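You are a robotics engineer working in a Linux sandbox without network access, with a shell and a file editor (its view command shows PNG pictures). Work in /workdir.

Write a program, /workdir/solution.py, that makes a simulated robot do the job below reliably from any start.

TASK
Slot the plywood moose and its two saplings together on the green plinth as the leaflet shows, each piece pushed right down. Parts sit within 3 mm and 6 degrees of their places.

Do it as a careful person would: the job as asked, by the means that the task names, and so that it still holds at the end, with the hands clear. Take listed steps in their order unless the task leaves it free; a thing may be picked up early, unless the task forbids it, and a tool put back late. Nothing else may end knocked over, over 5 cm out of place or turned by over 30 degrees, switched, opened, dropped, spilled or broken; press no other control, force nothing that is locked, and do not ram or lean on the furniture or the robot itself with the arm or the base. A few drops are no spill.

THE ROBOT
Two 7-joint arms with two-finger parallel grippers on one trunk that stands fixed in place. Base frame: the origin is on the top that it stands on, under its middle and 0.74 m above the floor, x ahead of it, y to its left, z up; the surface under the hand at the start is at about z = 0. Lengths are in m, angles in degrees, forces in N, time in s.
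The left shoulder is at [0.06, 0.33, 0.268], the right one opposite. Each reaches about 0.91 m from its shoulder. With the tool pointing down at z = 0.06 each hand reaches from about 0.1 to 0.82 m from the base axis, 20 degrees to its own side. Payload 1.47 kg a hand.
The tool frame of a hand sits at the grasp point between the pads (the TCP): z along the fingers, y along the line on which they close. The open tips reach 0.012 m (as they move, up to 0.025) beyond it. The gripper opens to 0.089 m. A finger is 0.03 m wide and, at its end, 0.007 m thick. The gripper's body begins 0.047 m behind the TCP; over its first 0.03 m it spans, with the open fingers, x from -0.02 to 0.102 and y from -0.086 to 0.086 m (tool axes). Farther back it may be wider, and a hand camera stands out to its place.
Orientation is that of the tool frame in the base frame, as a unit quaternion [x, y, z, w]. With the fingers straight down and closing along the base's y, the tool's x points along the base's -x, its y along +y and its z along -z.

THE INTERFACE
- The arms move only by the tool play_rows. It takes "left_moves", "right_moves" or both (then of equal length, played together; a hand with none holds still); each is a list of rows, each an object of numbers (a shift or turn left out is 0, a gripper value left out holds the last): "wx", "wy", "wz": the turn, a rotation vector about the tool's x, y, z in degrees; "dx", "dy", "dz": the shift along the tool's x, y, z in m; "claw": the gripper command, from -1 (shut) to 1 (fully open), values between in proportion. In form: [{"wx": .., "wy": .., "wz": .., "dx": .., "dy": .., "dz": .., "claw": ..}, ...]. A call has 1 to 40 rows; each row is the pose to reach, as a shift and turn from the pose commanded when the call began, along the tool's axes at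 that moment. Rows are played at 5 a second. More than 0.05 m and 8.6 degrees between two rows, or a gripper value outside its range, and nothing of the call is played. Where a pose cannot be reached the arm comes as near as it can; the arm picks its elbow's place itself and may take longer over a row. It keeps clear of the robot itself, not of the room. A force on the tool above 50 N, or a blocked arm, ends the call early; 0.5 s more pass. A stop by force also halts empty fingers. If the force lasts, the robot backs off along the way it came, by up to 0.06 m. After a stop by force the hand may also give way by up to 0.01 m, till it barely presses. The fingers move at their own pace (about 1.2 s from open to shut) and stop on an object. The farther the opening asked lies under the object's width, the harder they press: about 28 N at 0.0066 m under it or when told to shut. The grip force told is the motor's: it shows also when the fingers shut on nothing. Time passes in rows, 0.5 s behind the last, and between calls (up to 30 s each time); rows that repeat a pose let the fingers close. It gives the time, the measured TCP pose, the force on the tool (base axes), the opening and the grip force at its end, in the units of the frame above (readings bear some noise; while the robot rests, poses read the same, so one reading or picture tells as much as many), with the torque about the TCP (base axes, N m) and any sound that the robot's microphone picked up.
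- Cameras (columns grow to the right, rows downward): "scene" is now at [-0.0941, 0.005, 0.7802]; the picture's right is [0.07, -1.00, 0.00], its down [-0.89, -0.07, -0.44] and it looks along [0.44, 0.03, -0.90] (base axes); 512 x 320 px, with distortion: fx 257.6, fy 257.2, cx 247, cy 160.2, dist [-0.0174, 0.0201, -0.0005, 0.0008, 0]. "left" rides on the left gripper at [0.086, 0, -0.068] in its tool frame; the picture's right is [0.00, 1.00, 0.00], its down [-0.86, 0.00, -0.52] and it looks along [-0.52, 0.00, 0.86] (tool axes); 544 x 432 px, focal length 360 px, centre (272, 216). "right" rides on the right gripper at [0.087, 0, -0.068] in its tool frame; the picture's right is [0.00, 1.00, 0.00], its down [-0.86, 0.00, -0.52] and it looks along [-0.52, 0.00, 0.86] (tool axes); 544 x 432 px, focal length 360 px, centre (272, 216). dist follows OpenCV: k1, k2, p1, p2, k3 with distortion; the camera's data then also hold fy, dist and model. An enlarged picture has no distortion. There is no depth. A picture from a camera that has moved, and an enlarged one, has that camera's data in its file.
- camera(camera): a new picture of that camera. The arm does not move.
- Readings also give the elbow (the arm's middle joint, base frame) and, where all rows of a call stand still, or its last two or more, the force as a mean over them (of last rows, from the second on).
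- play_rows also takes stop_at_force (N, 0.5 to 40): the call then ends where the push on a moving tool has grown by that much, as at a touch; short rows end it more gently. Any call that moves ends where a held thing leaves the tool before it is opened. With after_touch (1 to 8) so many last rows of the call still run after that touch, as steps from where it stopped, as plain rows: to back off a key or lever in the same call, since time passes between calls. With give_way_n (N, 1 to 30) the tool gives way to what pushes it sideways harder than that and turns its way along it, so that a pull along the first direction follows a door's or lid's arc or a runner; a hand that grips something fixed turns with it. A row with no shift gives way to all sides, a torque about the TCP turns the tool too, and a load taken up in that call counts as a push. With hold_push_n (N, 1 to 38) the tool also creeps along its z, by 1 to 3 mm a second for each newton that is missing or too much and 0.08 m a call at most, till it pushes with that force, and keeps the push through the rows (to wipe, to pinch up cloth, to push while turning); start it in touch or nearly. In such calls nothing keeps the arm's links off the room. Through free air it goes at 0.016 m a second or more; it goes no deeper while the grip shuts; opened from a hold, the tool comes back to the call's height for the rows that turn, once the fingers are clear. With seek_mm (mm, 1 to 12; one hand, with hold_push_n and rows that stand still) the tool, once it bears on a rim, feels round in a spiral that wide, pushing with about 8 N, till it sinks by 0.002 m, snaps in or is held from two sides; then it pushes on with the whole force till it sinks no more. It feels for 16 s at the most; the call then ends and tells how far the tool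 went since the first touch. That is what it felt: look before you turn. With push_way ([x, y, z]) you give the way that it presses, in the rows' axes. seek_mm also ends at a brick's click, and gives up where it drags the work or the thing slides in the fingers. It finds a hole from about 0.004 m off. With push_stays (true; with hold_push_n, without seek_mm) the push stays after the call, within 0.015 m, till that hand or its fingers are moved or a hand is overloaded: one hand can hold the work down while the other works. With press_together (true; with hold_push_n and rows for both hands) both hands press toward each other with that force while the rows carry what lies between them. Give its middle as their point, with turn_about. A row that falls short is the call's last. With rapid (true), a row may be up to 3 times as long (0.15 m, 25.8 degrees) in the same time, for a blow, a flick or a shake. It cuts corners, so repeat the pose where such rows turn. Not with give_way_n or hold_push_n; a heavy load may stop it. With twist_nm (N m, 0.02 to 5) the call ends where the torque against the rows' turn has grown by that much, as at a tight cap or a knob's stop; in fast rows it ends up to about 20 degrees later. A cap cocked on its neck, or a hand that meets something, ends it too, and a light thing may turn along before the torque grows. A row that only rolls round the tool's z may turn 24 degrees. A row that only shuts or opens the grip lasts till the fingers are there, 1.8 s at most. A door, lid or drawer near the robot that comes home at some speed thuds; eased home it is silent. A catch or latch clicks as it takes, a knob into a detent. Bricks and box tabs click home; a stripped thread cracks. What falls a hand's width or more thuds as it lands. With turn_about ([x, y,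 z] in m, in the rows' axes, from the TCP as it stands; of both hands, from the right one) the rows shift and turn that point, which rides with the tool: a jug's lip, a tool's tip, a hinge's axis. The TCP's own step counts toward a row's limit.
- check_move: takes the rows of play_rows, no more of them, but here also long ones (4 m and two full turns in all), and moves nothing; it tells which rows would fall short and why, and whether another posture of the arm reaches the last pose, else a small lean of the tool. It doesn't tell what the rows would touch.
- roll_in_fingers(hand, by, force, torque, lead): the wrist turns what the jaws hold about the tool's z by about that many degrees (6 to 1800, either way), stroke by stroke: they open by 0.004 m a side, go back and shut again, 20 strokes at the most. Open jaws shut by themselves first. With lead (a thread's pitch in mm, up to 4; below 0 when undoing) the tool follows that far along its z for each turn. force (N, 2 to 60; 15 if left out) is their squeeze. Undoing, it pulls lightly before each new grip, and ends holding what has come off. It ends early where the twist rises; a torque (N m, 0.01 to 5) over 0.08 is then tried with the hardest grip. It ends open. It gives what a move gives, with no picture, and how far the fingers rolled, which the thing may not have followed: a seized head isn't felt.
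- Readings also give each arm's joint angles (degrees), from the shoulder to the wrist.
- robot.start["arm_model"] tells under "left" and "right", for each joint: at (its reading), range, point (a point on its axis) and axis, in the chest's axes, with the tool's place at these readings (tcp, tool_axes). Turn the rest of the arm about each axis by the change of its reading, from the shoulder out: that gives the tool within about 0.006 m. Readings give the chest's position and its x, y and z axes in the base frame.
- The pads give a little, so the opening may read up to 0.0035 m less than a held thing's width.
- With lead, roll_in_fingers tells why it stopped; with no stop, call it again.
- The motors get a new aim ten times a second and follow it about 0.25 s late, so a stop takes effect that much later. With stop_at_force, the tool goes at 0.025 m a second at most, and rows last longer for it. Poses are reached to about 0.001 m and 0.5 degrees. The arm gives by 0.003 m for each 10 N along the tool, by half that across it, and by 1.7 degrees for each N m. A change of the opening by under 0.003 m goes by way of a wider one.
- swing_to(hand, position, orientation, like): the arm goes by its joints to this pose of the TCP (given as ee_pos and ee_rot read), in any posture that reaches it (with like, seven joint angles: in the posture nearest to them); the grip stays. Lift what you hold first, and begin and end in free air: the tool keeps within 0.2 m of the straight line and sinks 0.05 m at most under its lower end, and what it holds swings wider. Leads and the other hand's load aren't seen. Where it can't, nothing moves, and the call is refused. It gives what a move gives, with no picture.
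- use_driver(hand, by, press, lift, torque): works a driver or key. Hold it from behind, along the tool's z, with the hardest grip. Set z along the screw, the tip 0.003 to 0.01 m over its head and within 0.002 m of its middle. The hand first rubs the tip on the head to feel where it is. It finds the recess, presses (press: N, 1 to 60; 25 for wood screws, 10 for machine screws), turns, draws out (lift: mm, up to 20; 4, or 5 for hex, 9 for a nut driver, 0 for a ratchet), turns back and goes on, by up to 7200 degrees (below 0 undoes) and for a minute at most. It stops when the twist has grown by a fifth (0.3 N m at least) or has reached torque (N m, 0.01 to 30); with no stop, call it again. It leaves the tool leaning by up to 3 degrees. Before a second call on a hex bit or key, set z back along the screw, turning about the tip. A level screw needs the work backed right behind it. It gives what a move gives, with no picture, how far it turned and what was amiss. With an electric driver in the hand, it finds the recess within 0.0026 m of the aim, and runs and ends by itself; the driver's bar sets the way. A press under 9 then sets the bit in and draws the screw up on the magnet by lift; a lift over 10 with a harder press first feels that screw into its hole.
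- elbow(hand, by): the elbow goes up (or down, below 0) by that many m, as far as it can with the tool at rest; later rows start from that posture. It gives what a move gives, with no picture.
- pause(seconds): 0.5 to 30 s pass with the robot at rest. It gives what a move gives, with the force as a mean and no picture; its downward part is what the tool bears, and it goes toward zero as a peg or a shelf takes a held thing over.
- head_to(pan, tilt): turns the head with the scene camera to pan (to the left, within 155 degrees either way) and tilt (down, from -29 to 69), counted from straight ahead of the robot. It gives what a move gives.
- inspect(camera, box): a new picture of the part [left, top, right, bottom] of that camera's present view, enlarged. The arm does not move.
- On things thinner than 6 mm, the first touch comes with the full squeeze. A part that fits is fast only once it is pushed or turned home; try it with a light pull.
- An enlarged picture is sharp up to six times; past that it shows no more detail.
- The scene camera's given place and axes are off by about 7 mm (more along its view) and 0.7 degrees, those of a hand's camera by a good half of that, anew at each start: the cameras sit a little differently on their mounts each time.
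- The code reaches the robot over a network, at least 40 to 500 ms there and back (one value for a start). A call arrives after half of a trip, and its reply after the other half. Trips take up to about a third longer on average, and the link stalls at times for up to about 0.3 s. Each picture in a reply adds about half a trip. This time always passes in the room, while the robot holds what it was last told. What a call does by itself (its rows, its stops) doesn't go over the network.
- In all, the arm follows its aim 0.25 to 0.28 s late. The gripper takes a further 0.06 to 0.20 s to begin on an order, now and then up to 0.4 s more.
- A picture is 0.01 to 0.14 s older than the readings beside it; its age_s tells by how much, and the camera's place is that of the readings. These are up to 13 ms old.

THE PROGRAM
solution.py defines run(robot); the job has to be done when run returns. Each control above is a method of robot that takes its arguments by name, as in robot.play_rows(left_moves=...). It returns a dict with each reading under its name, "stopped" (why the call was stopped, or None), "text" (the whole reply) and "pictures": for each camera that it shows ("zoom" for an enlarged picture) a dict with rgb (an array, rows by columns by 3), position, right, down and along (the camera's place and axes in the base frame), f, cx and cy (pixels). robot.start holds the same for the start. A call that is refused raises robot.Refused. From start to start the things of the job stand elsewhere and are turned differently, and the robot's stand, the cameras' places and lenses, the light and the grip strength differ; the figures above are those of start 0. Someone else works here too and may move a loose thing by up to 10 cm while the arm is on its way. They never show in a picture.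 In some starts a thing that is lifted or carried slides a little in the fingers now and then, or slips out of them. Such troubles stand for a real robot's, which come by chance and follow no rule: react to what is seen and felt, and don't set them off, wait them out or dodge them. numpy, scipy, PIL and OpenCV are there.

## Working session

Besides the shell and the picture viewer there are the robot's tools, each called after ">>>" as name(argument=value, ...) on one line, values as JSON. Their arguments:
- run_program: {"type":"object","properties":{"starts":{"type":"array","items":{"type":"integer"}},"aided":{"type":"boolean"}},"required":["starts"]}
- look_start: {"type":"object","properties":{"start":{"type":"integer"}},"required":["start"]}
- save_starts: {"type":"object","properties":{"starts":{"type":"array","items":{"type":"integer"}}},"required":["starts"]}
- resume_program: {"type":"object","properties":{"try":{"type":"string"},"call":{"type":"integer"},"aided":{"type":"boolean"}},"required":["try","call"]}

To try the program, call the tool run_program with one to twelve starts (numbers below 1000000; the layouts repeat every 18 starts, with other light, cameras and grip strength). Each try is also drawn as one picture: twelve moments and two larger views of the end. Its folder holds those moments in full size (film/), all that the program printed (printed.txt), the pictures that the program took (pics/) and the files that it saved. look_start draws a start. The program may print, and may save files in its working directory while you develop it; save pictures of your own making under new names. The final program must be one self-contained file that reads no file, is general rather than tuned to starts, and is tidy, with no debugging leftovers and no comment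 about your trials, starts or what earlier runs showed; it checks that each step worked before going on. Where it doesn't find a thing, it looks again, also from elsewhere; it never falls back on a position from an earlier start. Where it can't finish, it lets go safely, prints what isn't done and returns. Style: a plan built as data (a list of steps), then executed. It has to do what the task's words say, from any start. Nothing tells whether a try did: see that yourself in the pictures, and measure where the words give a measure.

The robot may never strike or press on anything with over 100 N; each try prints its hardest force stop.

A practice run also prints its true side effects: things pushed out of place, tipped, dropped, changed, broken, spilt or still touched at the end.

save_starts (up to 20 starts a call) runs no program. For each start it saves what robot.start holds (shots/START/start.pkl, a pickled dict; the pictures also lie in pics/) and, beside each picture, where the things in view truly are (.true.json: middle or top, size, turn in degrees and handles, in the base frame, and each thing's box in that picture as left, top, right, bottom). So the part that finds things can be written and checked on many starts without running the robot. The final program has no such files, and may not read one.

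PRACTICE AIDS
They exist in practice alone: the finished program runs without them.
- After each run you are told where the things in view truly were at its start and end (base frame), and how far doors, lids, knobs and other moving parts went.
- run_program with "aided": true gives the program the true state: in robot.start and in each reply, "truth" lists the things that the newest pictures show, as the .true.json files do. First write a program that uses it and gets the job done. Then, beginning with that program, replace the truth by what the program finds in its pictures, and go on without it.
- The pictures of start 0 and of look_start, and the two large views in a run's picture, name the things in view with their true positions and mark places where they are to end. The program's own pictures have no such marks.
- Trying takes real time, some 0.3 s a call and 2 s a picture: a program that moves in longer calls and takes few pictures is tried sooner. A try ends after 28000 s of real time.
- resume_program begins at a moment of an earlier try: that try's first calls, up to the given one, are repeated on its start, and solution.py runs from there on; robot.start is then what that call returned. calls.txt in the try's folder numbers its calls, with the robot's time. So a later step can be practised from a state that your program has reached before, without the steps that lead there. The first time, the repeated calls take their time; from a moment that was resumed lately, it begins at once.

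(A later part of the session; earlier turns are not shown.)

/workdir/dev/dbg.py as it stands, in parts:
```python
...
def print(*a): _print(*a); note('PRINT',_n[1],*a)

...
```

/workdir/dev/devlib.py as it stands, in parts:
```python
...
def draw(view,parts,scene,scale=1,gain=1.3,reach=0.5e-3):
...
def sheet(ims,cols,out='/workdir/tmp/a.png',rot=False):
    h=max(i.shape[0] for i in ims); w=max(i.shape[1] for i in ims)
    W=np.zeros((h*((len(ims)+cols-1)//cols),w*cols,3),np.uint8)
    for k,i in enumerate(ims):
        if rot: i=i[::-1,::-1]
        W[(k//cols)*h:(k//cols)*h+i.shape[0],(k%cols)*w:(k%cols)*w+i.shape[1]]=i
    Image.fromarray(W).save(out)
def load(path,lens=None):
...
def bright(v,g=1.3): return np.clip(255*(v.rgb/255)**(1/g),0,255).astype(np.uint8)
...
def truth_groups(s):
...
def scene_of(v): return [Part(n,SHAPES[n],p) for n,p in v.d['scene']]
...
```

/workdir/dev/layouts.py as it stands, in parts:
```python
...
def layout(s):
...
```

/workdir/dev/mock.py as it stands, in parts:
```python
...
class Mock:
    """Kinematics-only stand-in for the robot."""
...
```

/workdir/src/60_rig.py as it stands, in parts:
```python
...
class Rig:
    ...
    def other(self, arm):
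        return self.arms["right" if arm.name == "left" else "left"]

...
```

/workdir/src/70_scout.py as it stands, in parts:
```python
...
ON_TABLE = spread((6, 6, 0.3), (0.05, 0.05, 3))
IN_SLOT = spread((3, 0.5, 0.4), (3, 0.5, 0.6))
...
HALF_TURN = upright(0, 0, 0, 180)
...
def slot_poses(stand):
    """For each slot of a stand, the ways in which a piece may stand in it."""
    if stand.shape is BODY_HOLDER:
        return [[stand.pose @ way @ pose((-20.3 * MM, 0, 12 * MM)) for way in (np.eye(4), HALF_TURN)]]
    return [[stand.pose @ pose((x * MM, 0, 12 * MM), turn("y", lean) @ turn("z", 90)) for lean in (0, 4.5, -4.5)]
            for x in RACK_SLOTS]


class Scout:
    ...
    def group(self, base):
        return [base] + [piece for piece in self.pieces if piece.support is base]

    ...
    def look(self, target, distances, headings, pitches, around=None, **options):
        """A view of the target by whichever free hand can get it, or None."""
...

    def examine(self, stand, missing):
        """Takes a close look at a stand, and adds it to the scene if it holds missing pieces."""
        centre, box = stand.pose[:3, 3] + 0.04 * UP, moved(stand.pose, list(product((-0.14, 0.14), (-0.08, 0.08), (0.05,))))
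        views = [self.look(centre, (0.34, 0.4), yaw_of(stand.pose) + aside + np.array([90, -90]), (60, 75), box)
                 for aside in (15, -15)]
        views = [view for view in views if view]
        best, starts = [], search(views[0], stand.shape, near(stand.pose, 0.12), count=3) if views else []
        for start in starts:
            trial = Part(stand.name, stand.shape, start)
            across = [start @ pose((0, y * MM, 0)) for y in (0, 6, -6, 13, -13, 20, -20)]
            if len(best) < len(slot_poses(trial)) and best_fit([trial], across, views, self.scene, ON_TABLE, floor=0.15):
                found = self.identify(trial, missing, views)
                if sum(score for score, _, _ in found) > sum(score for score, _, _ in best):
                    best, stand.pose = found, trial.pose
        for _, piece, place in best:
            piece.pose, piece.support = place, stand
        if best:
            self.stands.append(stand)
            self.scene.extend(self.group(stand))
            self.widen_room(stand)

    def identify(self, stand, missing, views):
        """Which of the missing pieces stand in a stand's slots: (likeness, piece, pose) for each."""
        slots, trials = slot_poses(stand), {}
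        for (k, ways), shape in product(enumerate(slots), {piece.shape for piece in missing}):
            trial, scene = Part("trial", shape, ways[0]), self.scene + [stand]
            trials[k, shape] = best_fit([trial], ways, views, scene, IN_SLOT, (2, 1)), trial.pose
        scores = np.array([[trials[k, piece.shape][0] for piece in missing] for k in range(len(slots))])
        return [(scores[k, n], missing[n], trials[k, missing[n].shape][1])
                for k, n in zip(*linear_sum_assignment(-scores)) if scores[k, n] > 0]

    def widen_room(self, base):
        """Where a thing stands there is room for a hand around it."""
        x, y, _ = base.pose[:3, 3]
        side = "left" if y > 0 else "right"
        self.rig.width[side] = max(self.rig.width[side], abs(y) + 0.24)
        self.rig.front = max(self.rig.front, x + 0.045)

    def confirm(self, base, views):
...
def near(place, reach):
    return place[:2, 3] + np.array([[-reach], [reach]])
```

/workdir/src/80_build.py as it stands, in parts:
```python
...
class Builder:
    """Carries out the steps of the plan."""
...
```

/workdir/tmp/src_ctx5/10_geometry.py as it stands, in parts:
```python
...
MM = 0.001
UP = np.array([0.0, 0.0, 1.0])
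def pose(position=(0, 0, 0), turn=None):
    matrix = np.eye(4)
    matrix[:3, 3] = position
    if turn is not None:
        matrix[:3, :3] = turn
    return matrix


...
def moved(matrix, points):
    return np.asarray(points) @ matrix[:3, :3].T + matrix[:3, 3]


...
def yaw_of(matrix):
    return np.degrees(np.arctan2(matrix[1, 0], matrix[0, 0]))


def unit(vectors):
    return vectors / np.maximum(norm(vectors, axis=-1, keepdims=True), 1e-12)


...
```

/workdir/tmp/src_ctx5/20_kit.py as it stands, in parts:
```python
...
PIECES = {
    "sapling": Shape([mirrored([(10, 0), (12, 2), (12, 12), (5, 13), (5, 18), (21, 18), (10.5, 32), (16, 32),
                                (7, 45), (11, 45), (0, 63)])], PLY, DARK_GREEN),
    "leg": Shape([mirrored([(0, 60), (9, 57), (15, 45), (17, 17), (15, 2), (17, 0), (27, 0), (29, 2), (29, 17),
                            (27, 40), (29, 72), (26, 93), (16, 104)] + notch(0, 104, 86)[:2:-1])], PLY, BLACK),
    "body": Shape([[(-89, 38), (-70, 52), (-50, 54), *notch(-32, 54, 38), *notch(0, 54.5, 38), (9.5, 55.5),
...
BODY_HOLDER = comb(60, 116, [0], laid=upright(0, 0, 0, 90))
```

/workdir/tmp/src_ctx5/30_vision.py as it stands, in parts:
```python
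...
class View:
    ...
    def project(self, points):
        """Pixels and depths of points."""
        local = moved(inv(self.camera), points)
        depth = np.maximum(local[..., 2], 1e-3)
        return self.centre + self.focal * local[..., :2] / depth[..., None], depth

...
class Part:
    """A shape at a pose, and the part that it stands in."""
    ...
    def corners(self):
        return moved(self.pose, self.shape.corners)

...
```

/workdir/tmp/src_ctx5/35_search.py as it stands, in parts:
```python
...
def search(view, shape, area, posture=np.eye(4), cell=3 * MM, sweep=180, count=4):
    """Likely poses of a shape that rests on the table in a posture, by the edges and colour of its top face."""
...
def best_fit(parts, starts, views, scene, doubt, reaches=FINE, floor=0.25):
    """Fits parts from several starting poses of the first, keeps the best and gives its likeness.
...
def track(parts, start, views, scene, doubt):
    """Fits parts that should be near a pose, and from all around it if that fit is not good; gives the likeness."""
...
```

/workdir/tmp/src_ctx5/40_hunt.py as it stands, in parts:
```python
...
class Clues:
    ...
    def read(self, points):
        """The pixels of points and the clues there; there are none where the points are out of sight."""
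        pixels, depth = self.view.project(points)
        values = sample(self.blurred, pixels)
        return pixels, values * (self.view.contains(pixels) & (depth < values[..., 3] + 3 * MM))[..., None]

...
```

```bash
cd /workdir; grep -v ELBOW runs/023_start7301/log.txt | head -120 | cut -c1-170; cat runs/023_start7301/printed.txt | head -30; cat dev/layouts.py | head -40
```

```text
  [1] t=4/4 swing right [ 0.321 -0.2    0.497] [ -9. -57.  20. 122.  13.  82.   8.] off 2.0 
  [4] t=9/10 swing left [0.321 0.2   0.497] [-10. -57.  20. 122.  13.  82.   8.] off 1.0 
  [6] fit plinth 1 v [1] 0.47 [253.6 165.4  -0.   -0.    0.   87.5]
  [7] t=16/18 swing left [0.195 0.138 0.21 ] [   4.  -64.   38.  156.   34.   84. -136.] off 4.0 
  [10] t=20/23 swing left [0.254 0.101 0.21 ] [  2. -45.  41. 149.  30.  71. -68.] off 1.0 
  [13] t=24/28 swing left [0.318 0.165 0.21 ] [-12. -42.  38. 148.  26.  68.   9.] off 2.0 
  [16] t=28/32 swing left [0.254 0.23  0.21 ] [-26. -72.  39. 158.  36.  90.  78.] off 2.0 
  [19] t=33/37 swing left [0.379 0.214 0.56 ] [ 18.  -8.   1.  68.   0. 120.  70.] off 2.0 
  [20] t=37/40 swing right [0.195 0.138 0.21 ] [  49.    5.   26.  114.   -2.   62. -130.] off 6.0 
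  [23] t=45/48 swing right [0.254 0.101 0.21 ] [ 50.   2.  16. 117.  -1.  62. 157.] off 4.0 
  [26] t=49/53 swing right [0.312 0.138 0.21 ] [ 60.  13.   2. 104.  -2.  63.  88.] off 2.0 
  [29] t=54/58 swing right [0.254 0.23  0.21 ] [ 70.  24.   1.  88.  -0.  67. -19.] off 1.0 
  calibrate True [(array([-0.9, -0.2, -1.1,  0.2, -0.1, -0.1]), array([-0.025, -0.07 , -0.124], dtype=float32)), (array([-4.7, -2. , -9.5, -0.4, -0. ,  0.3]), array([-0.0
  [31] fit rack 1 v [1] 0.42 [-0.1  1.5  0.   0.  -0.  -0.5]
  [32] t=61/68 swing right [ 0.262 -0.056  0.265] [  5. -37.  39. 136.  23.  74.  14.] off 1.0 
  [35] t=64/73 swing right [ 0.265 -0.1    0.265] [ -3. -46.  39. 140.  27.  80.  33.] off 2.0 
  [37] fit rack 1 v [11, 12] 0.42 [-1.6  0.2  0.  -0.   0.  -0.4]
  identify [('antlers', 0.66), ('muzzle', 0.38), ('sapling', 0.62), ('scarf', 0.75), ('sapling', 0.64)]
  [37] fit holder 1 v [1] 0.53 [-0.7  0.1 -0.   0.   0.   1.7]
  [38] t=74/91 swing left [0.484 0.134 0.265] [ 22.  -2.   3. 114.  -0.  68.  30.] off 3.0 
  [41] t=78/96 swing left [0.421 0.116 0.279] [ 10. -25.  19. 136.   9.  52.  -2.] off 1.0 
  [43] fit holder 1 v [13, 14] 0.22 [ 0.1  0.1 -0.   0.   0.  -1. ]
  identify []
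  [43] fit holder 1 v [13, 14] 0.22 [-0.9  1.4 -0.  -0.  -0.   0.8]
  identify []
  [43] fit holder 1 v [13, 14] 0.00 (0.13)
  [43] fit holder 1 v [1] 0.33 [1.  1.3 0.  0.  0.  0.5]
  [44] t=84/105 swing left [0.419 0.109 0.279] [ 14. -22.  20. 133.  -3.  55.  39.] off 0.0 
  [47] t=87/109 swing left [0.417 0.097 0.279] [ 12. -23.  19. 135.   8.  51.   1.] off 1.0 
  [49] fit holder 1 v [15, 16] 0.23 [ 0.6  0.5 -0.  -0.   0.   0.3]
  identify [('body', 0.67)]
  [49] fit rack 1 v [2] 0.42 [ 1.6  0.3  0.  -0.  -0.  -0.8]
  [49] fit rack 1 v [2] 0.29 [-0.2  0.7  0.  -0.  -0.  -0.7]
  [49] fit rack 1 v [2] 0.23 [ 0.8  0.6  0.  -0.  -0.  -0.7]
  [50] t=96/125 swing right [ 0.28 -0.33  0.42] [-45. -51.  20. 121.  16. 108.  44.] off 1.0 
  [51] t=98/128 swing right [ 0.28 -0.33  0.42] [-45. -51.  20. 121.  16. 108.  44.] off 1.0 
  [52] t=103/135 swing left [0.261 0.    0.497] [ 12. -35.  40. 103.  -2.  84.  50.] off 0.0 
  [55] t=107/141 swing left [0.3   0.284 0.47 ] [-18. -39.  40. 111. -22. 110.  97.] off 1.0 
  [57] fit rack 1 v [18] 0.46 [ 1.   0.4  0.   0.  -0.  -0.7]
  [57] fit rack 1 v [18] 0.33 [ 1.8  0.1  0.   0.  -0.  -0.7]
  [57] fit rack 1 v [18] 0.28 [ 0.   0.6  0.   0.   0.  -0.7]
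  [58] t=113/149 swing left [0.16  0.282 0.435] [-92. -68.  14. 118.  18. 147.   6.] off 4.0 
  [59] RAISED swing_to swing_to was refused: it found no way there; nothing moved
  [60] t=115/150 swing right [ 0.28 -0.33  0.42] [-45. -51.  20. 121.  16. 108.  44.] off 1.0 
  [61] RAISED swing_to swing_to was refused: it found no way there; nothing moved
  [62] RAISED swing_to swing_to was refused: it found no way there; nothing moved
  [63] t=117/153 swing right [ 0.28 -0.33  0.42] [-45. -51.  20. 121.  16. 108.  44.] off 1.0 
  [64] RAISED swing_to swing_to was refused: it found no way there; nothing moved
  [65] RAISED swing_to swing_to was refused: it found no way there; nothing moved
  [66] RAISED swing_to swing_to was refused: it found no way there; nothing moved
  [67] RAISED swing_to swing_to was refused: it found no way there; nothing moved
  [67] fit rack 1 v [18] 0.00 (0.15)
  [68] t=121/158 swing right [ 0.3   -0.381  0.497] [-20. -40.  20. 110. -19. 106.  81.] off 0.0 
  [70] fit rack 1 v [19] 0.00 (0.04)
  [71] t=126/165 swing left [0.291 0.22  0.49 ] [-20. -52.  20. 113.  17. 100.   0.] off 2.0 
  [73] fit rack 1 v [20] 0.35 [ 1.5 -0.3  0.  -0.  -0.  -0.7]
  [74] t=131/171 swing right [ 0.415 -0.22   0.45 ] [ -7. -18.  19.  98.   5.  98.  12.] off 2.0 
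  [77] t=136/178 swing right [ 0.321 -0.2    0.497] [-10. -57.  20. 122.  13.  82.   8.] off 1.0 
  [80] t=140/184 swing left [0.321 0.2   0.497] [-10. -57.  20. 122.  13.  82.   8.] off 1.0 
  [82] fit rack 1 v [23] 0.39 [-0.9  1.3  0.  -0.  -0.  -0.7]
  [82] fit rack 1 v [23] 0.22 [ 1.1  0.8  0.  -0.  -0.  -0.7]
  [83] t=146/191 swing left [0.238 0.386 0.437] [-92. -58.  45. 109.   2. 125. -65.] off 6.0 
  [84] RAISED swing_to swing_to was refused: it found no way there; nothing moved
  [85] t=148/193 swing right [ 0.28 -0.33  0.42] [-44. -51.  20. 121.  16. 108.  44.] off 1.0 
  [86] RAISED swing_to swing_to was refused: it found no way there; nothing moved
  [87] t=150/195 swing left [0.258 0.309 0.355] [-88. -70.  47. 119.  19. 129. -81.] off 6.0 
  [88] RAISED swing_to swing_to was refused: it found no way there; nothing moved
  [89] t=151/197 swing right [ 0.28 -0.33  0.42] [-44. -51.  20. 121.  16. 108.  44.] off 1.0 
  [90] RAISED swing_to swing_to was refused: it found no way there; nothing moved
  [91] RAISED swing_to swing_to was refused: it found no way there; nothing moved
  [92] RAISED swing_to swing_to was refused: it found no way there; nothing moved
  [93] RAISED swing_to swing_to was refused: it found no way there; nothing moved
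  [93] fit rack 1 v [23] 0.27 [ 0.1  1.   0.  -0.  -0.  -0.7]
  [94] t=157/204 swing left [0.261 0.    0.497] [ 12. -35.  40. 103.  -2.  84.  50.] off 0.0 
  [97] t=162/210 swing left [0.3   0.284 0.47 ] [-18. -38.  40. 111. -22. 110.  97.] off 0.0 
  [99] fit rack 1 v [25] 0.46 [ 1.   0.3  0.  -0.  -0.  -0.7]
  [99] fit rack 1 v [25] 0.34 [ 1.7  0.1  0.  -0.  -0.  -0.7]
  [99] fit rack 1 v [25] 0.28 [ 0.   0.6 -0.  -0.   0.  -0.7]
  [100] t=168/217 swing left [0.16  0.282 0.436] [-92. -68.  14. 118.  18. 147.   6.] off 3.0 
  [101] RAISED swing_to swing_to was refused: it found no way there; nothing moved
  [102] t=169/219 swing right [ 0.28 -0.33  0.42] [-44. -51.  20. 121.  16. 108.  44.] off 1.0 
  [103] RAISED swing_to swing_to was refused: it found no way there; nothing moved
  [104] RAISED swing_to swing_to was refused: it found no way there; nothing moved
  [105] t=171/221 swing right [ 0.28 -0.33  0.42] [-44. -51.  20. 121.  16. 108.  44.] off 1.0 
  [106] RAISED swing_to swing_to was refused: it found no way there; nothing moved
  [107] RAISED swing_to swing_to was refused: it found no way there; nothing moved
  [108] RAISED swing_to swing_to was refused: it found no way there; nothing moved
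  [109] RAISED swing_to swing_to was refused: it found no way there; nothing moved
  [109] fit rack 1 v [25] 0.00 (0.17)
  [110] t=175/227 swing right [ 0.3   -0.381  0.497] [-20. -40.  20. 110. -19. 106.  80.] off 1.0 
  [112] fit rack 1 v [26] 0.00 (0.04)
  [113] t=180/233 swing left [0.291 0.22  0.49 ] [-20. -52.  20. 113.  17. 101.   1.] off 2.0 
  [115] fit rack 1 v [27] 0.36 [ 1.5 -0.2  0.  -0.  -0.  -0.6]
  [116] t=186/239 swing right [ 0.415 -0.22   0.45 ] [ -8. -18.  19.  98.   6.  98.  11.] off 1.0 
FETCH sapling [118] t=187
  [120] t=195/251 swing left [ 0.182 -0.082  0.194] [ 52.  -6.  22. 129.   3.  57.  75.] off 2.0 
  [121] fit rack 6 v [29] 0.77 [-0.2  0.6 -0.  -0.  -0.1 -0. ]
  [121] fit sapling 1 v [29] 0.87 [-0.4  0.2 -0.   0.1 -0.1 -0.2]
  [123] fit rack 6 v [30] 0.66 [ 0.4 -0.4  0.   0.   0.   0. ]
  [123] fit sapling 1 v [30] 0.81 [ 0.2  0.3  0.1  0.5  0.2 -0.2]
  grasp left w6 c0.0 top=True tips=[ 0.  0. 39.] z=[-0. -0. -1.] toolz [ 0.  0. -1.] open 21
    shut to 6.0 [-0.9  0.3 -0.3]
  gap 6.0 [-0.5 -0.1 -0.5 -0.1 -0.1  0.1] [-0.9  0.3 -0.3]
PLACE sapling [127] t=209
  [128] RAISED swing_to swing_to was refused: it found no way there; nothing moved
  [129] t=214/284 swing left [0.21  0.199 0.194] [-10. -77.  38. 163.  37.  91. -92.] off 4.0 
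  [130] t=216/289 swing right [0.335 0.148 0.174] [34. 24. 20. 97. 16. 67. 68.] off 0.0 
  [133] fit plinth 1 v [31, 32] 0.78 [ 0.2  0.   0.1  0.1 -0.  -0.1]
  [133] fit sapling 1 v [31, 32] 0.64 [-0.2 -0.1 -2.5 -0.   0.1  0.1]
  measured 2 slide [-0.2 -0.1 -2.5 -0.   0.1  0.1] seat [ -0.3  -0.6 117.5  -0.3   0.    0.1] F [ 0.7 -0.2  0.3]
  [137] fit plinth 1 v [33, 34] 0.83 [ 0.2  0.1 -0.   0.   0.   0. ]
  [137] fit sapling 1 v [33, 34] 0.85 [ 0.2  0.3 -0.3  0.  -0.  -0.1]
  measured 2 slide [ 0.   0.2 -2.8 -0.   0.1 -0. ] seat [-0.2 -0.  15.8 -0.3 -0.  -0. ] F [0.3 0.4 0.1]
     ['stop_at_force'] stopped in row 7 (left ha [-0.3 -1.  12.  -0.3 -0.  -0. ] [-0.1  0.5  0.4]
     ['hold_push_n', 'push_way']  [-0.2 -0.9 -0.2 -0.3  0.1 -0. ] [ 1.9 -0.4  2.2]
     ['stop_at_force']  [-0.2 -0.9 -0.2 -0.3  0.1 -0. ] [1.3 0.1 2.7]
     ['hold_push_n', 'push_way']  [-0.1 -0.8 -0.3 -0.2  0.1 -0. ] [0.7 0.7 5.3]
  [143] fit plinth 1 v [35, 36] 0.91 [-0.2 -1.4  0.1  0.  -0.  -0. ]
  [143] fit sapling 1 v [35, 36] 0.83 [-0.5 -0.3  0.6  0.1  0.   0.1]
  measured 2 slide [-0.4 -0.1 -2.2  0.   0.1  0. ] seat [-0.4  0.3  0.1 -0.1  0.1  0.1] F [0.7 0.7 5.3]
leg: the leg was not found
leg: the leg was not found
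leg: the leg was not found
leg: no hand can take the leg
Stopped: the leg could not be put in its place.
Not in place: leg, body, belly rib, belly rib, shoulder rib, scarf, muzzle, antlers.
import json,numpy as np
def layout(s):
    th={}
    for c in ['scene','left','right']:
        for t in json.load(open(f'/workdir/shots/{s}/pics/000_{c}.true.json'))['things']:
            th[(t['name'],tuple(t['centre']))]=t
    th=list(th.values())
    L={}
    for t in th:
        if t['name']=='oval plinth': L['plinth']=(*t['centre'][:2],t['yaw'])
        if t['name']=='moose body': L['body']=(*t['centre'][:2],t['yaw'])
        if t['name']=='shoulder rib': L['rackL']=(*t['centre'][:2],t['yaw'])
        if t['name']=='leaflet': L['leaflet']=(*t['centre'][:2],t['yaw'])
        if t['name']=='moose scarf':
            a=np.radians(t['yaw']); L['rackR']=(t['centre'][0]+.038*np.cos(a),t['centre'][1]+.038*np.sin(a),t['yaw'])
    return L,th
```

```bash
cd /workdir; for r in runs/01[6-9]_* runs/020_* runs/023_*; do echo "$r: $(grep -c 'identify \[\]' $r/log.txt) empties; $(grep 'identify' $r/log.txt | grep -v '\[\]' | sed 's/  identify //; s/[a-z ]*'"'"', //g' | tr -d "'()" | tr '\n' ' ' | cut -c1-200); first fetch $(grep -m1 FETCH $r/log.txt)"; done
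```

```text
runs/016_start1: 0 empties; ; first fetch 
runs/016_start2: 0 empties; ; first fetch 
runs/016_start4: 0 empties; ; first fetch 
runs/016_start5: 0 empties; ; first fetch 
runs/017_start1: 0 empties; [0.76, 0.6, 0.64, 0.69, 0.67] [0.76] [0.55, 0.52, 0.75, 0.76, 0.61] ; first fetch FETCH sapling [49] t=76
runs/017_start2: 0 empties; [0.65, 0.42, 0.65, 0.77, 0.67] [0.73] [0.71, 0.58, 0.67, 0.81, 0.65] ; first fetch FETCH sapling [58] t=112
runs/017_start4: 0 empties; [0.66, 0.41, 0.59, 0.76, 0.67] [0.52, 0.5, 0.66, 0.61, 0.63] [0.8] ; first fetch FETCH sapling [52] t=82
runs/017_start5: 0 empties; [0.6, 0.44, 0.63, 0.62, 0.63] [0.31] [0.58, 0.49, 0.8, 0.62, 0.58] ; first fetch FETCH sapling [55] t=84
runs/018_start6: 0 empties; [0.72, 0.48, 0.58, 0.79, 0.65] [0.67] [0.58, 0.48, 0.74, 0.79, 0.64] ; first fetch FETCH sapling [49] t=75
runs/018_start7: 0 empties; [0.66, 0.39, 0.58, 0.62, 0.65] [0.79] [0.68, 0.66, 0.81, 0.76, 0.66] ; first fetch FETCH sapling [53] t=113
runs/018_start8: 0 empties; [0.66, 0.38, 0.61, 0.81, 0.69] [0.65] [0.41, 0.49, 0.7, 0.54, 0.61] ; first fetch FETCH sapling [49] t=79
runs/018_start9: 0 empties; [0.64, 0.41, 0.52, 0.72, 0.66] [0.76] [0.48, 0.5, 0.67, 0.62, 0.59] ; first fetch FETCH sapling [57] t=91
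runs/019_start10: 0 empties; [0.61] [0.53, 0.53, 0.79, 0.72, 0.65] [0.58, 0.4, 0.64, 0.67, 0.63] ; first fetch FETCH sapling [53] t=81
runs/019_start15: 1 empties; [0.7, 0.38, 0.63, 0.7, 0.7] [0.74] [0.48, 0.55, 0.68, 0.67, 0.66] ; first fetch FETCH sapling [49] t=81
runs/019_start17: 0 empties; [0.68, 0.39, 0.64, 0.67, 0.68] [0.76] [0.57, 0.52, 0.72, 0.75, 0.67] ; first fetch FETCH sapling [49] t=92
runs/019_start3: 8 empties; [0.67, 0.49, 0.61, 0.74, 0.69] [0.73] [0.55, 0.52, 0.72, 0.77, 0.59] ; first fetch FETCH sapling [67] t=97
runs/020_start1006: 2 empties; [0.63, 0.51, 0.54, 0.8, 0.65] [0.62] [0.58, 0.49, 0.65, 0.85, 0.66] ; first fetch FETCH sapling [55] t=99
runs/020_start2023: 0 empties; [0.64, 0.48, 0.45, 0.53, 0.54] [0.78] [0.68, 0.65, 0.75, 0.77, 0.61] ; first fetch FETCH sapling [72] t=163
runs/020_start3040: 0 empties; [0.64, 0.49, 0.54, 0.83, 0.64] [0.25] [0.57, 0.55, 0.76, 0.81, 0.7] ; first fetch FETCH sapling [49] t=86
runs/020_start4057: 2 empties; [0.72, 0.5, 0.5, 0.57, 0.59] [0.77] [0.66, 0.7, 0.77, 0.76, 0.63] ; first fetch FETCH sapling [71] t=161
runs/020_start5074: 1 empties; [0.7, 0.48, 0.59, 0.75, 0.65] [0.56, 0.48, 0.83, 0.76, 0.7] [0.72] ; first fetch FETCH sapling [55] t=96
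runs/020_start6091: 1 empties; [0.64, 0.45, 0.53, 0.59, 0.62] [0.77] [0.72, 0.64, 0.84, 0.78, 0.59] ; first fetch FETCH sapling [71] t=185
runs/023_start7200: 2 empties; [0.62, 0.44, 0.61, 0.66, 0.69] [0.7] [0.41, 0.43, 0.7, 0.57, 0.56] ; first fetch FETCH sapling [55] t=83
runs/023_start7301: 2 empties; [0.66, 0.38, 0.62, 0.75, 0.64] [0.67] ; first fetch FETCH sapling [118] t=187
runs/023_start7402: 0 empties; [0.7, 0.5, 0.59, 0.78, 0.61] [0.51, 0.56, 0.7, 0.56, 0.63] [0.8] ; first fetch FETCH sapling [52] t=87
runs/023_start7503: 1 empties; [0.56, 0.35, 0.58, 0.78, 0.57] [0.71] [0.51, 0.53, 0.68, 0.8, 0.56] ; first fetch FETCH sapling [49] t=81
runs/023_start7604: 5 empties; [0.66, 0.43, 0.62, 0.72, 0.61] [0.29] [0.43, 0.43, 0.69, 0.55, 0.55] ; first fetch FETCH sapling [61] t=105
runs/023_start7705: 0 empties; [0.68, 0.42, 0.64, 0.67, 0.69] [0.69] [0.46, 0.44, 0.71, 0.65, 0.54] ; first fetch FETCH sapling [49] t=84
```

```bash
cd /workdir; python3 - <<'P'
import sys; sys.path.insert(0,'dev')
from layouts import layout
for s in range(18):
    L,th=layout(s); print(s,{k:tuple(round(x,2) for x in v) for k,v in L.items()}, sorted({t['name'] for t in th})[:0])
print({t['name']:(t.get('centre'),t.get('size')) for t in th})
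P
python3 - <<'P'
import sys; sys.path.insert(0,'/workdir/dev')
from devlib import *
vs=[load(f'/workdir/runs/023_start7301/v{n:03d}.pkl') for n in (2,13,14,15,16,18)]
sheet([cv2.resize(bright(v),(544,432)) for v in vs],3)
P
```

```text
0 {'plinth': (0.2, 0.04, 75.0), 'rackL': (0.26, 0.29, -75.0), 'rackR': (np.float64(0.34), np.float64(-0.23), -68.0), 'body': (0.4, 0.04, -70.0), 'leaflet': (0.58, 0.02, -92.0)} []
1 {'plinth': (0.27, 0.07, 88.0), 'rackL': (0.22, 0.35, -71.0), 'rackR': (np.float64(0.39), np.float64(-0.18), -83.0), 'body': (0.4, 0.17, -108.0), 'leaflet': (0.61, 0.03, -88.0)} []
2 {'plinth': (0.18, 0.18, -171.0), 'rackL': (0.25, 0.47, -109.0), 'rackR': (np.float64(0.33), np.float64(-0.12), -108.0), 'body': (0.39, 0.21, -68.0), 'leaflet': (0.58, 0.19, -94.0)} []
3 {'plinth': (0.23, -0.01, 49.0), 'rackL': (0.21, 0.26, -100.0), 'rackR': (np.float64(0.31), np.float64(-0.29), -99.0), 'body': (0.43, -0.1, -78.0), 'leaflet': (0.58, -0.06, -90.0)} []
4 {'plinth': (0.15, -0.12, 85.0), 'rackL': (0.3, 0.12, -79.0), 'rackR': (np.float64(0.33), np.float64(-0.39), -102.0), 'body': (0.34, -0.13, -106.0), 'leaflet': (0.54, -0.19, -85.0)} []
5 {'plinth': (0.27, -0.01, -68.0), 'rackL': (0.22, 0.29, -120.0), 'rackR': (np.float64(0.27), np.float64(-0.32), -65.0), 'body': (0.42, -0.02, -92.0), 'leaflet': (0.58, -0.04, -90.0)} []
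6 {'plinth': (0.2, 0.09, -167.0), 'rackL': (0.23, 0.33, -127.0), 'rackR': (np.float64(0.25), np.float64(-0.17), -129.0), 'body': (0.42, 0.07, -105.0), 'leaflet': (0.59, 0.15, -91.0)} []
7 {'plinth': (0.24, 0.27, -70.0), 'rackL': (0.2, 0.54, -128.0), 'rackR': (np.float64(0.38), np.float64(0.01), -70.0), 'body': (0.39, 0.26, -102.0), 'leaflet': (0.59, 0.31, -91.0)} []
8 {'plinth': (0.29, 0.01, -94.0), 'rackL': (0.33, 0.26, -82.0), 'rackR': (np.float64(0.27), np.float64(-0.29), -94.0), 'body': (0.42, 0.06, -90.0), 'leaflet': (0.58, 0.03, -94.0)} []
9 {'plinth': (0.27, -0.13, -91.0), 'rackL': (0.32, 0.11, -69.0), 'rackR': (np.float64(0.36), np.float64(-0.37), -103.0), 'body': (0.45, -0.04, -97.0), 'leaflet': (0.61, -0.18, -91.0)} []
10 {'plinth': (0.22, 0.01, 128.0), 'rackL': (0.4, 0.26, -112.0), 'rackR': (np.float64(0.29), np.float64(-0.31), -79.0), 'body': (0.44, -0.01, -75.0), 'leaflet': (0.6, 0.05, -89.0)} []
11 {'plinth': (0.25, 0.18, -92.0), 'rackL': (0.26, 0.48, -76.0), 'rackR': (np.float64(0.18), np.float64(-0.08), -87.0), 'body': (0.4, 0.1, -100.0), 'leaflet': (0.59, 0.3, -84.0)} []
12 {'plinth': (0.25, 0.08, -54.0), 'rackL': (0.3, 0.34, -70.0), 'rackR': (np.float64(0.27), np.float64(-0.21), -129.0), 'body': (0.42, 0.09, -89.0), 'leaflet': (0.59, 0.01, -94.0)} []
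13 {'plinth': (0.27, -0.04, -117.0), 'rackL': (0.22, 0.22, -65.0), 'rackR': (np.float64(0.32), np.float64(-0.34), -117.0), 'body': (0.44, -0.09, -100.0), 'leaflet': (0.6, -0.07, -91.0)} []
14 {'plinth': (0.28, 0.02, -74.0), 'rackL': (0.34, 0.34, -124.0), 'rackR': (np.float64(0.4), np.float64(-0.25), -102.0), 'body': (0.42, 0.08, -90.0), 'leaflet': (0.58, 0.03, -92.0)} []
15 {'plinth': (0.21, -0.07, -104.0), 'rackL': (0.28, 0.23, -103.0), 'rackR': (np.float64(0.32), np.float64(-0.33), -89.0), 'body': (0.37, -0.04, -87.0), 'leaflet': (0.53, -0.1, -92.0)} []
16 {'plinth': (0.23, -0.03, -29.0), 'rackL': (0.32, 0.2, -115.0), 'rackR': (np.float64(0.36), np.float64(-0.33), -121.0), 'body': (0.42, -0.06, -92.0), 'leaflet': (0.57, -0.02, -91.0)} []
17 {'plinth': (0.2, 0.0, -24.0), 'rackL': (0.28, 0.24, -78.0), 'rackR': (np.float64(0.38), np.float64(-0.31), -77.0), 'body': (0.4, -0.03, -88.0), 'leaflet': (0.59, -0.02, -94.0)} []
{'oval plinth': ([0.198, 0.002, 0.011], [0.236, 0.116, 0.022]), 'leg piece': ([0.284, 0.201, 0.064], [0.006, 0.058, 0.104]), 'belly rib': ([0.291, 0.168, 0.046], [0.006, 0.054, 0.068]), 'shoulder rib': ([0.275, 0.242, 0.055], [0.006, 0.072, 0.086]), 'moose scarf': ([0.371, -0.269, 0.043], [0.006, 0.046, 0.062]), 'antler piece': ([0.396, -0.38, 0.056], [0.006, 0.156, 0.088]), 'moose muzzle': ([0.388, -0.343, 0.038], [0.006, 0.036, 0.052]), 'fir sapling': ([0.379, -0.306, 0.044], [0.006, 0.042, 0.063]), 'moose body': ([0.399, -0.034, 0.055], [0.271, 0.006, 0.086]), 'leaflet': ([0.589, -0.023, 0.133], [0.42, 0.193, 0.265]), 'slotted holder': ([0.275, 0.242, 0.013], [0.19, 0.074, 0.026]), 'narrow slotted holder': ([0.398, -0.008, 0.013], [0.116, 0.06, 0.026])}
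```

View /workdir/tmp/a.png

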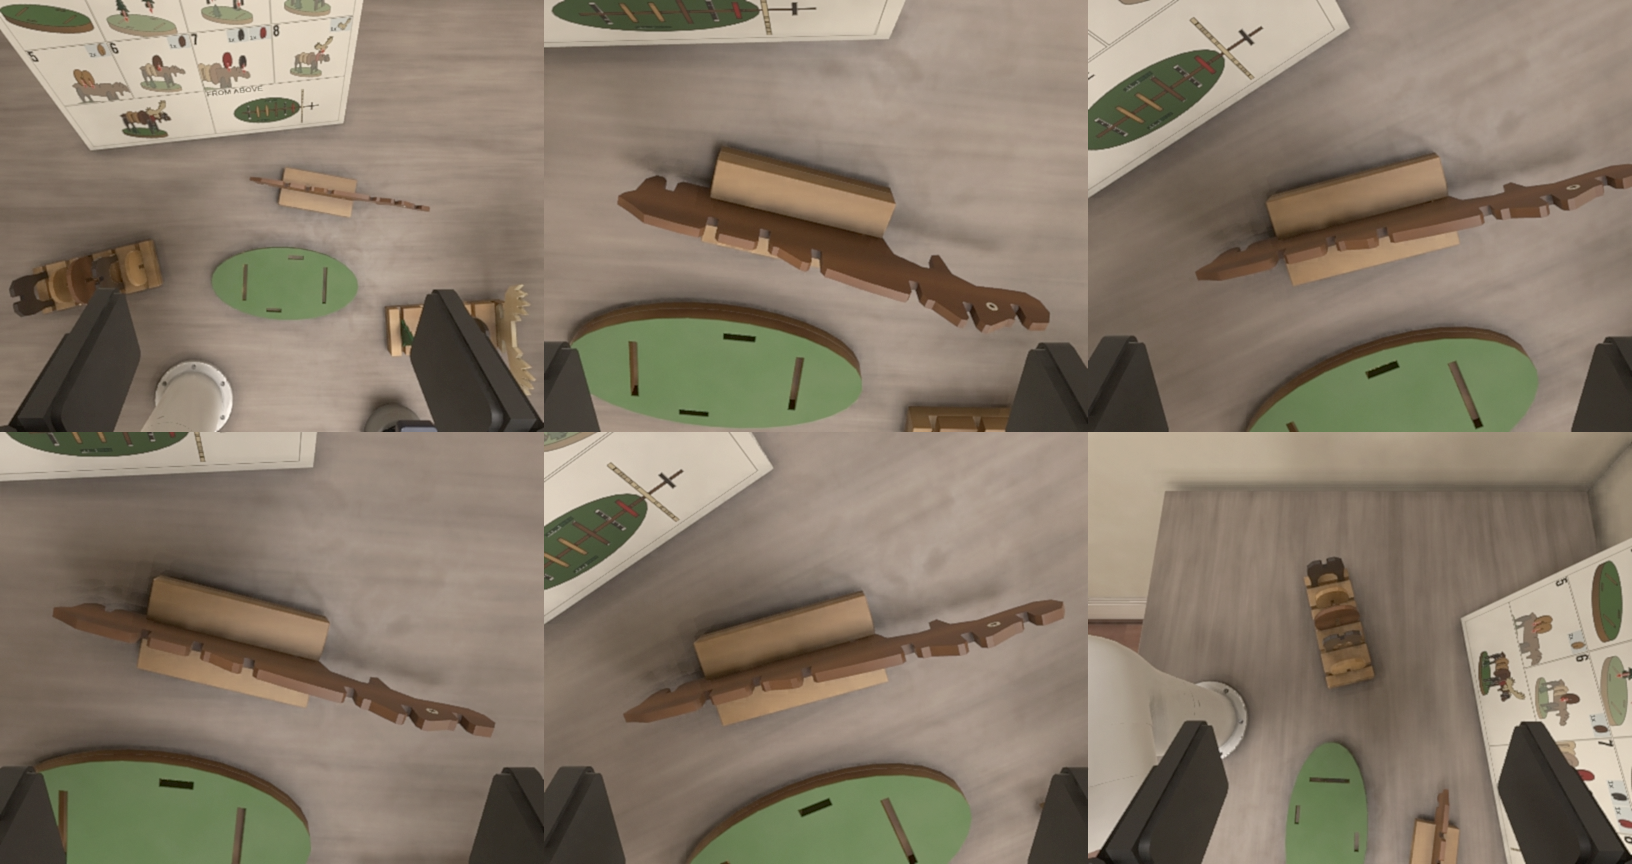

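```bash
cd /workdir; cp -r src tmp/src_ctx6; python3 - <<'P'
p='src/70_scout.py'; s=open(p).read()
a=s.index('    def examine(self, stand, missing):'); b=s.index('    def identify(self, stand, missing, views):')
s=s[:a]+'''    def examine(self, stand, missing):
        """Takes close looks at a stand, and adds it to the scene if it holds missing pieces."""
        found = []
        for aside in (15, 22):
            views = self.look_into(stand, aside)
            for start in search(views[0], stand.shape, near(stand.pose, 0.12), count=3) if views else []:
                trial = Part(stand.name, stand.shape, start)
                if len(found) < len(slot_poses(stand)):
                    contents = self.identify(trial, missing, views)
                    if sum(score for score, _, _ in contents) > sum(score for score, _, _ in found):
                        found, stand.pose = contents, trial.pose
            if not found:
                return
            self.widen_room(stand)
            if len(found) == len(slot_poses(stand)):
                break
        for _, piece, place in found:
            piece.pose, piece.support = place, stand
        self.stands.append(stand)
        self.scene.extend(self.group(stand))

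    def look_into(self, stand, aside):
        """Two views of a stand from about square to its length, so that its pieces do not hide each other."""
        centre, box = stand.pose[:3, 3] + 0.04 * UP, moved(stand.pose, list(product((-0.14, 0.14), (-0.08, 0.08), (0.05,))))
        views = [self.look(centre, (0.34, 0.4), [yaw_of(stand.pose) + sign * (aside + more) + side
                                                 for more in (0, 20, 40) for side in (90, -90)], (60, 75), box,
                           cost_of=lambda eye: 20 * abs(unit((eye - centre)[:2]) @ stand.pose[:2, 0])) for sign in (1, -1)]
        return [view for view in views if view]

'''+s[b:]
old=s[s.index('    def identify(self, stand, missing, views):'):s.index('    def widen_room')]
new='''    def identify(self, stand, missing, views):
        """Fits a stand to views, and tells which of the missing pieces are in its slots: (likeness, piece, pose) for each."""
        starts, parts = [stand.pose @ pose((0, y * MM, 0)) for y in (0, 6, -6, 13, -13, 20, -20)], [stand]
        if stand.shape is BODY_HOLDER:
            starts += [start @ HALF_TURN for start in starts]
            parts.append(Part("trial", PIECES["body"], slot_poses(stand)[0][0]))
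        if not best_fit(parts, starts, views, self.scene, ON_TABLE, floor=0.15):
            return []
        slots, trials = slot_poses(stand), {}
        for (k, ways), shape in product(enumerate(slots), {piece.shape for piece in missing}):
            trial, scene = Part("trial", shape, ways[0]), self.scene + [stand]
            trials[k, shape] = best_fit([trial], ways, views, scene, IN_SLOT, (2, 1)), trial.pose
        scores = np.array([[trials[k, piece.shape][0] for piece in missing] for k in range(len(slots))])
        return [(scores[k, n], missing[n], trials[k, missing[n].shape][1])
                for k, n in zip(*linear_sum_assignment(-scores)) if scores[k, n] > 0]

'''
s=s.replace(old,new); open(p,'w').write(s)
P
cat > dev/evholder.py <<'P'
import sys,re; sys.path.insert(0,'/workdir/dev')
from setup import *
import devlib
kind=sys.argv[1]; part=int(sys.argv[2]); runs=sorted(glob.glob('/workdir/runs/01[7-9]_*')+glob.glob('/workdir/runs/02[03]_*'))[part::2]
for run in runs:
    s=int(run.split('start')[1]); txt=open(run+'/log.txt').read().split('FETCH')[0]
    for pair in dict.fromkeys(re.findall(rf'fit {kind} 1 v \[([\d, ]+)\]',txt)):
        vs=[load(f'{run}/v{int(n):03d}.pkl') for n in pair.split(',')]
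        if vs[0].stated[2,3]>0.46: continue
        for v in vs: v.lens.cast=v.d['cast']
        G=truth_groups(s); key=min(['holder'] if kind=='holder' else ['rackL','rackR'],key=lambda k:norm(vs[0].project(G[k][0].pose[:3,3])[0]-vs[0].size/2))
        T=G[key]; b=Builder(Mock(s)); b.scene.extend(scene_of(vs[0])); b.scout.look_into=lambda *a:vs
        st=Part(kind,T[0].shape,T[0].pose@pose((0.01,0.01,0))); missing=[p for p in b.scout.pieces if (p.name=='body')==(kind=='holder')]
        log=[]; f=b.scout.identify
        def ident(*a):
            r=f(*a); log.append([round(float(x[0]),2) for x in r]); return r
        b.scout.identify=ident
        t=time.time(); b.scout.examine(st,missing)
        err=[min(norm(p.corners.mean(0)-q.corners.mean(0)) for q in T[1:] if q.name==p.name)*1000 if any(q.name==p.name for q in T[1:]) else 999 for p in missing if p.support]
        print(run.split('/')[-1],pair,log,np.round(err,1),f'{time.time()-t:.0f}s',flush=True)
P
export OMP_NUM_THREADS=1; (python3 dev/evholder.py holder 0 > tmp/h0.txt 2>&1 & python3 dev/evholder.py holder 1 > tmp/h1.txt 2>&1; wait); cat tmp/h0.txt tmp/h1.txt
```

```text
017_start1 13, 14 [[0.76]] [0.6] 3s
017_start4 15, 16 [[0.8]] [1.5] 3s
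018_start6 13, 14 [[0.67]] [0.8] 3s
018_start8 13, 14 [[0.65]] [0.7] 3s
019_start10 11, 12 [[0.61]] [0.8] 4s
019_start17 13, 14 [[0.76]] [0.4] 4s
Traceback (most recent call last):
  File "/workdir/dev/evholder.py", line 12, in <module>
    T=G[key]; b=Builder(Mock(s)); b.scene.extend(scene_of(vs[0])); b.scout.look_into=lambda *a:vs
                        ~~~~^^^
  File "/workdir/dev/mock.py", line 7, in __init__
    s.start=pickle.load(open(f'/workdir/shots/{n}/start.pkl','rb')); s.state=dict(s.start); s.rig=None; s.calls=0; s.swings=0; s.log=[]; s.width=0.006
                        ~~~~^^^^^^^^^^^^^^^^^^^^^^^^^^^^^^^^^^^^^^
FileNotFoundError: [Errno 2] No such file or directory: '/workdir/shots/1006/start.pkl'
017_start2 13, 14 [[], [], []] [] 9s
017_start2 15, 16 [[], [], []] [] 9s
017_start5 13, 14 [[0.33]] [2.4] 3s
017_start5 15, 16 [[0.28]] [4.6] 4s
018_start7 13, 14 [[0.8]] [1.1] 3s
018_start9 15, 16 [[0.76]] [1.2] 3s
019_start15 13, 14 [[], [0.69]] [0.3] 6s
019_start3 13, 14 [[0.64]] [0.3] 3s
019_start3 15, 16 [[0.69]] [0.5] 3s
019_start3 17, 18 [[0.63]] [0.5] 3s
019_start3 19, 20 [[0.73]] [0.8] 3s
Traceback (most recent call last):
  File "/workdir/dev/evholder.py", line 12, in <module>
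    T=G[key]; b=Builder(Mock(s)); b.scene.extend(scene_of(vs[0])); b.scout.look_into=lambda *a:vs
                        ~~~~^^^
  File "/workdir/dev/mock.py", line 7, in __init__
    s.start=pickle.load(open(f'/workdir/shots/{n}/start.pkl','rb')); s.state=dict(s.start); s.rig=None; s.calls=0; s.swings=0; s.log=[]; s.width=0.006
                        ~~~~^^^^^^^^^^^^^^^^^^^^^^^^^^^^^^^^^^^^^^
FileNotFoundError: [Errno 2] No such file or directory: '/workdir/shots/2023/start.pkl'
```

```bash
cd /workdir; sed -i 's/Builder(Mock(s))/Builder(Mock(s%18))/' dev/evholder.py; sed -i "s#runs=sorted(glob.glob('/workdir/runs/01\[7-9\]_\*')+glob.glob('/workdir/runs/02\[03\]_\*'))\[part::2\]#runs=[r for r in sorted(glob.glob('/workdir/runs/01[7-9]_*')+glob.glob('/workdir/runs/02[03]_*')) if not sys.argv[3:] or any(a in r for a in sys.argv[3:])][part::2]#" dev/evholder.py
export OMP_NUM_THREADS=1; (python3 dev/evholder.py holder 0 020_ 023_ > tmp/h0.txt 2>&1 & python3 dev/evholder.py holder 1 020_ 023_ > tmp/h1.txt 2>&1; wait); cat tmp/h0.txt tmp/h1.txt
python3 - <<'P'
import sys; sys.path.insert(0,'/workdir/dev')
from devlib import *
ims=[]
for run,s,ns in (('017_start2',2,(13,14)),('017_start5',5,(13,14,15,16))):
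    for n in ns:
        v=load(f'/workdir/runs/{run}/v{n:03d}.pkl'); G=truth_groups(s)['holder']; ims.append(cv2.resize(draw(v,G,G),(544,432)))
sheet(ims,3)
P
```

```text
020_start1006 13, 14 [[], [], []] [] 10s
020_start1006 15, 16 [[], [], []] [] 9s
020_start3040 13, 14 [[], [], []] [] 8s
020_start5074 15, 16 [[], [0.29]] [2.4] 6s
020_start5074 17, 18 [[0.29]] [2.6] 3s
023_start7200 13, 14 [[0.72]] [0.4] 4s
023_start7200 15, 16 [[0.7]] [0.7] 3s
023_start7402 15, 16 [[0.8]] [0.4] 3s
023_start7604 13, 14 [[0.68]] [0.4] 3s
023_start7604 15, 16 [[0.73]] [0.5] 3s
023_start7604 17, 18 [[0.66]] [0.4] 3s
020_start2023 13, 14 [] [] 0s
020_start2023 15, 16 [[0.78]] [1.] 4s
020_start4057 13, 14 [[], [0.8]] [0.7] 7s
020_start4057 15, 16 [[0.77]] [1.1] 3s
020_start6091 13, 14 [[], [0.77]] [0.5] 5s
020_start6091 15, 16 [[0.77]] [0.4] 3s
023_start7301 13, 14 [[0.71]] [0.4] 3s
023_start7301 15, 16 [[0.67]] [0.4] 3s
023_start7503 13, 14 [[], [0.72]] [1.] 5s
023_start7705 13, 14 [[0.69]] [0.9] 3s
```

View /workdir/tmp/a.png

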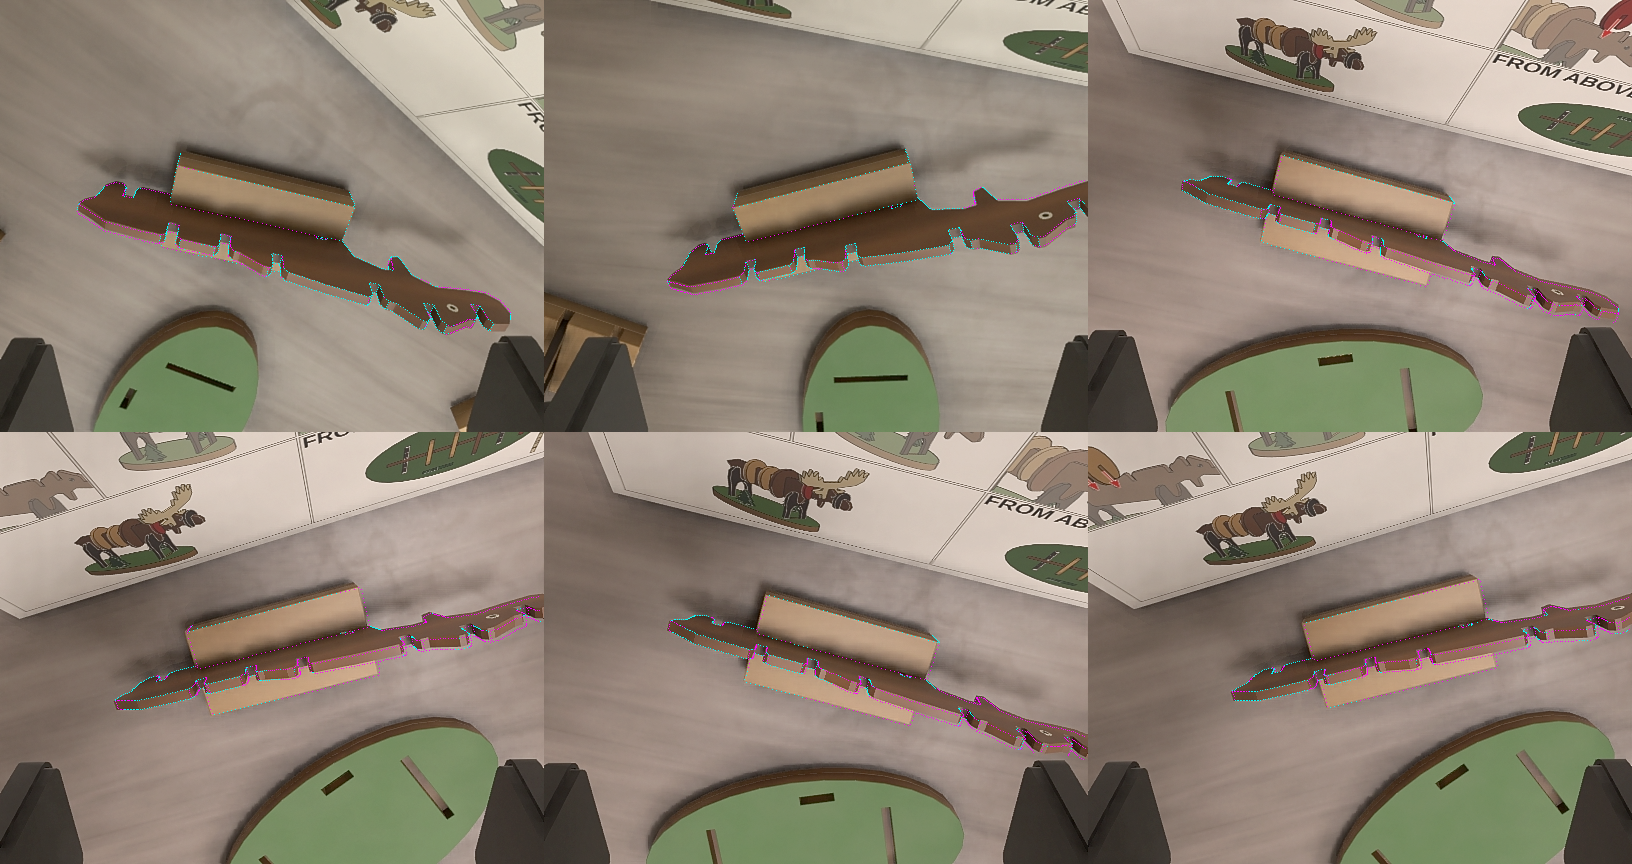

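```bash
cd /workdir; python3 - <<'P'
p='src/70_scout.py'; s=open(p).read()
s=s.replace("""            for start in search(views[0], stand.shape, near(stand.pose, 0.12), count=3) if views else []:
""","""            for start in search(views[0], stand.shape, near(stand.pose, 0.12), count=3) + [stand.pose] if views else []:
""")
s=s.replace("""            parts.append(Part("trial", PIECES["body"], slot_poses(stand)[0][0]))
        if not best_fit(parts, starts, views, self.scene, ON_TABLE, floor=0.15):
            return []
""","""            parts.append(Part("trial", PIECES["body"], slot_poses(stand)[0][0]))
        if not best_fit(parts, starts, views, self.scene, ON_TABLE, floor=0.15):
            return []
        if stand.shape is BODY_HOLDER:
            track(parts, stand.pose, views, self.scene, ON_TABLE)
""")
open(p,'w').write(s)
P
sed -i 's/T\[0\].pose@pose((0.01,0.01,0))/T[0].pose@upright(0.003,0.004,0,2)/' dev/evholder.py
export OMP_NUM_THREADS=1; (python3 dev/evholder.py holder 0 017_start2 017_start5 1006 3040 5074 7503 > tmp/h0.txt 2>&1 & python3 dev/evholder.py holder 1 017_start2 017_start5 1006 3040 5074 7503 > tmp/h1.txt 2>&1; wait); cat tmp/h0.txt tmp/h1.txt; grep -B1 -A1 'fit holder' runs/020_start1006/log.txt | grep -v swing | head -30
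```

```text
017_start2 13, 14 [[0.72]] [0.2] 4s
017_start2 15, 16 [[0.73]] [0.2] 4s
020_start1006 13, 14 [[0.63]] [0.3] 4s
020_start1006 15, 16 [[0.62]] [0.4] 3s
020_start5074 15, 16 [[], [0.77]] [0.8] 6s
020_start5074 17, 18 [[0.29]] [2.6] 5s
017_start5 13, 14 [[0.33]] [2.2] 6s
017_start5 15, 16 [[0.3]] [2.4] 6s
020_start3040 13, 14 [[0.64]] [0.3] 3s
023_start7503 13, 14 [[], [0.72]] [1.] 6s
  identify [('antlers', 0.63), ('muzzle', 0.51), ('sapling', 0.54), ('scarf', 0.8), ('sapling', 0.65)]
  [37] fit holder 1 v [1] 0.62 [ 1.6 -0.7  0.  -0.  -0.   1.2]
  [43] fit holder 1 v [13, 14] 0.25 [-0.   0.4 -0.   0.  -0.  -0.2]
  identify []
  [43] fit holder 1 v [13, 14] 0.00 (0.12)
  [43] fit holder 1 v [13, 14] 0.21 [ 0.5  0.4 -0.  -0.  -0.   1.3]
  identify []
  [43] fit holder 1 v [1] 0.44 [-2.  -1.8  0.   0.  -0.  -1.4]
  [49] fit holder 1 v [15, 16] 0.32 [-0.1  0.6 -0.  -0.   0.   1.5]
  identify [('body', 0.62)]
--
  [174] fit holder 2 v [59] 0.78 [ 0.1  0.7  0.1  0.  -0.  -0. ]
  [174] fit body 1 v [59] 0.87 [-0.1 -0.   0.  -0.   0.1 -0. ]
  [176] fit holder 2 v [60] 0.77 [-0.6 -0.1 -0.1 -0.   0.   0. ]
  [176] fit body 1 v [60] 0.85 [-0.2  0.1 -0.1  0.1 -0.   0. ]
```

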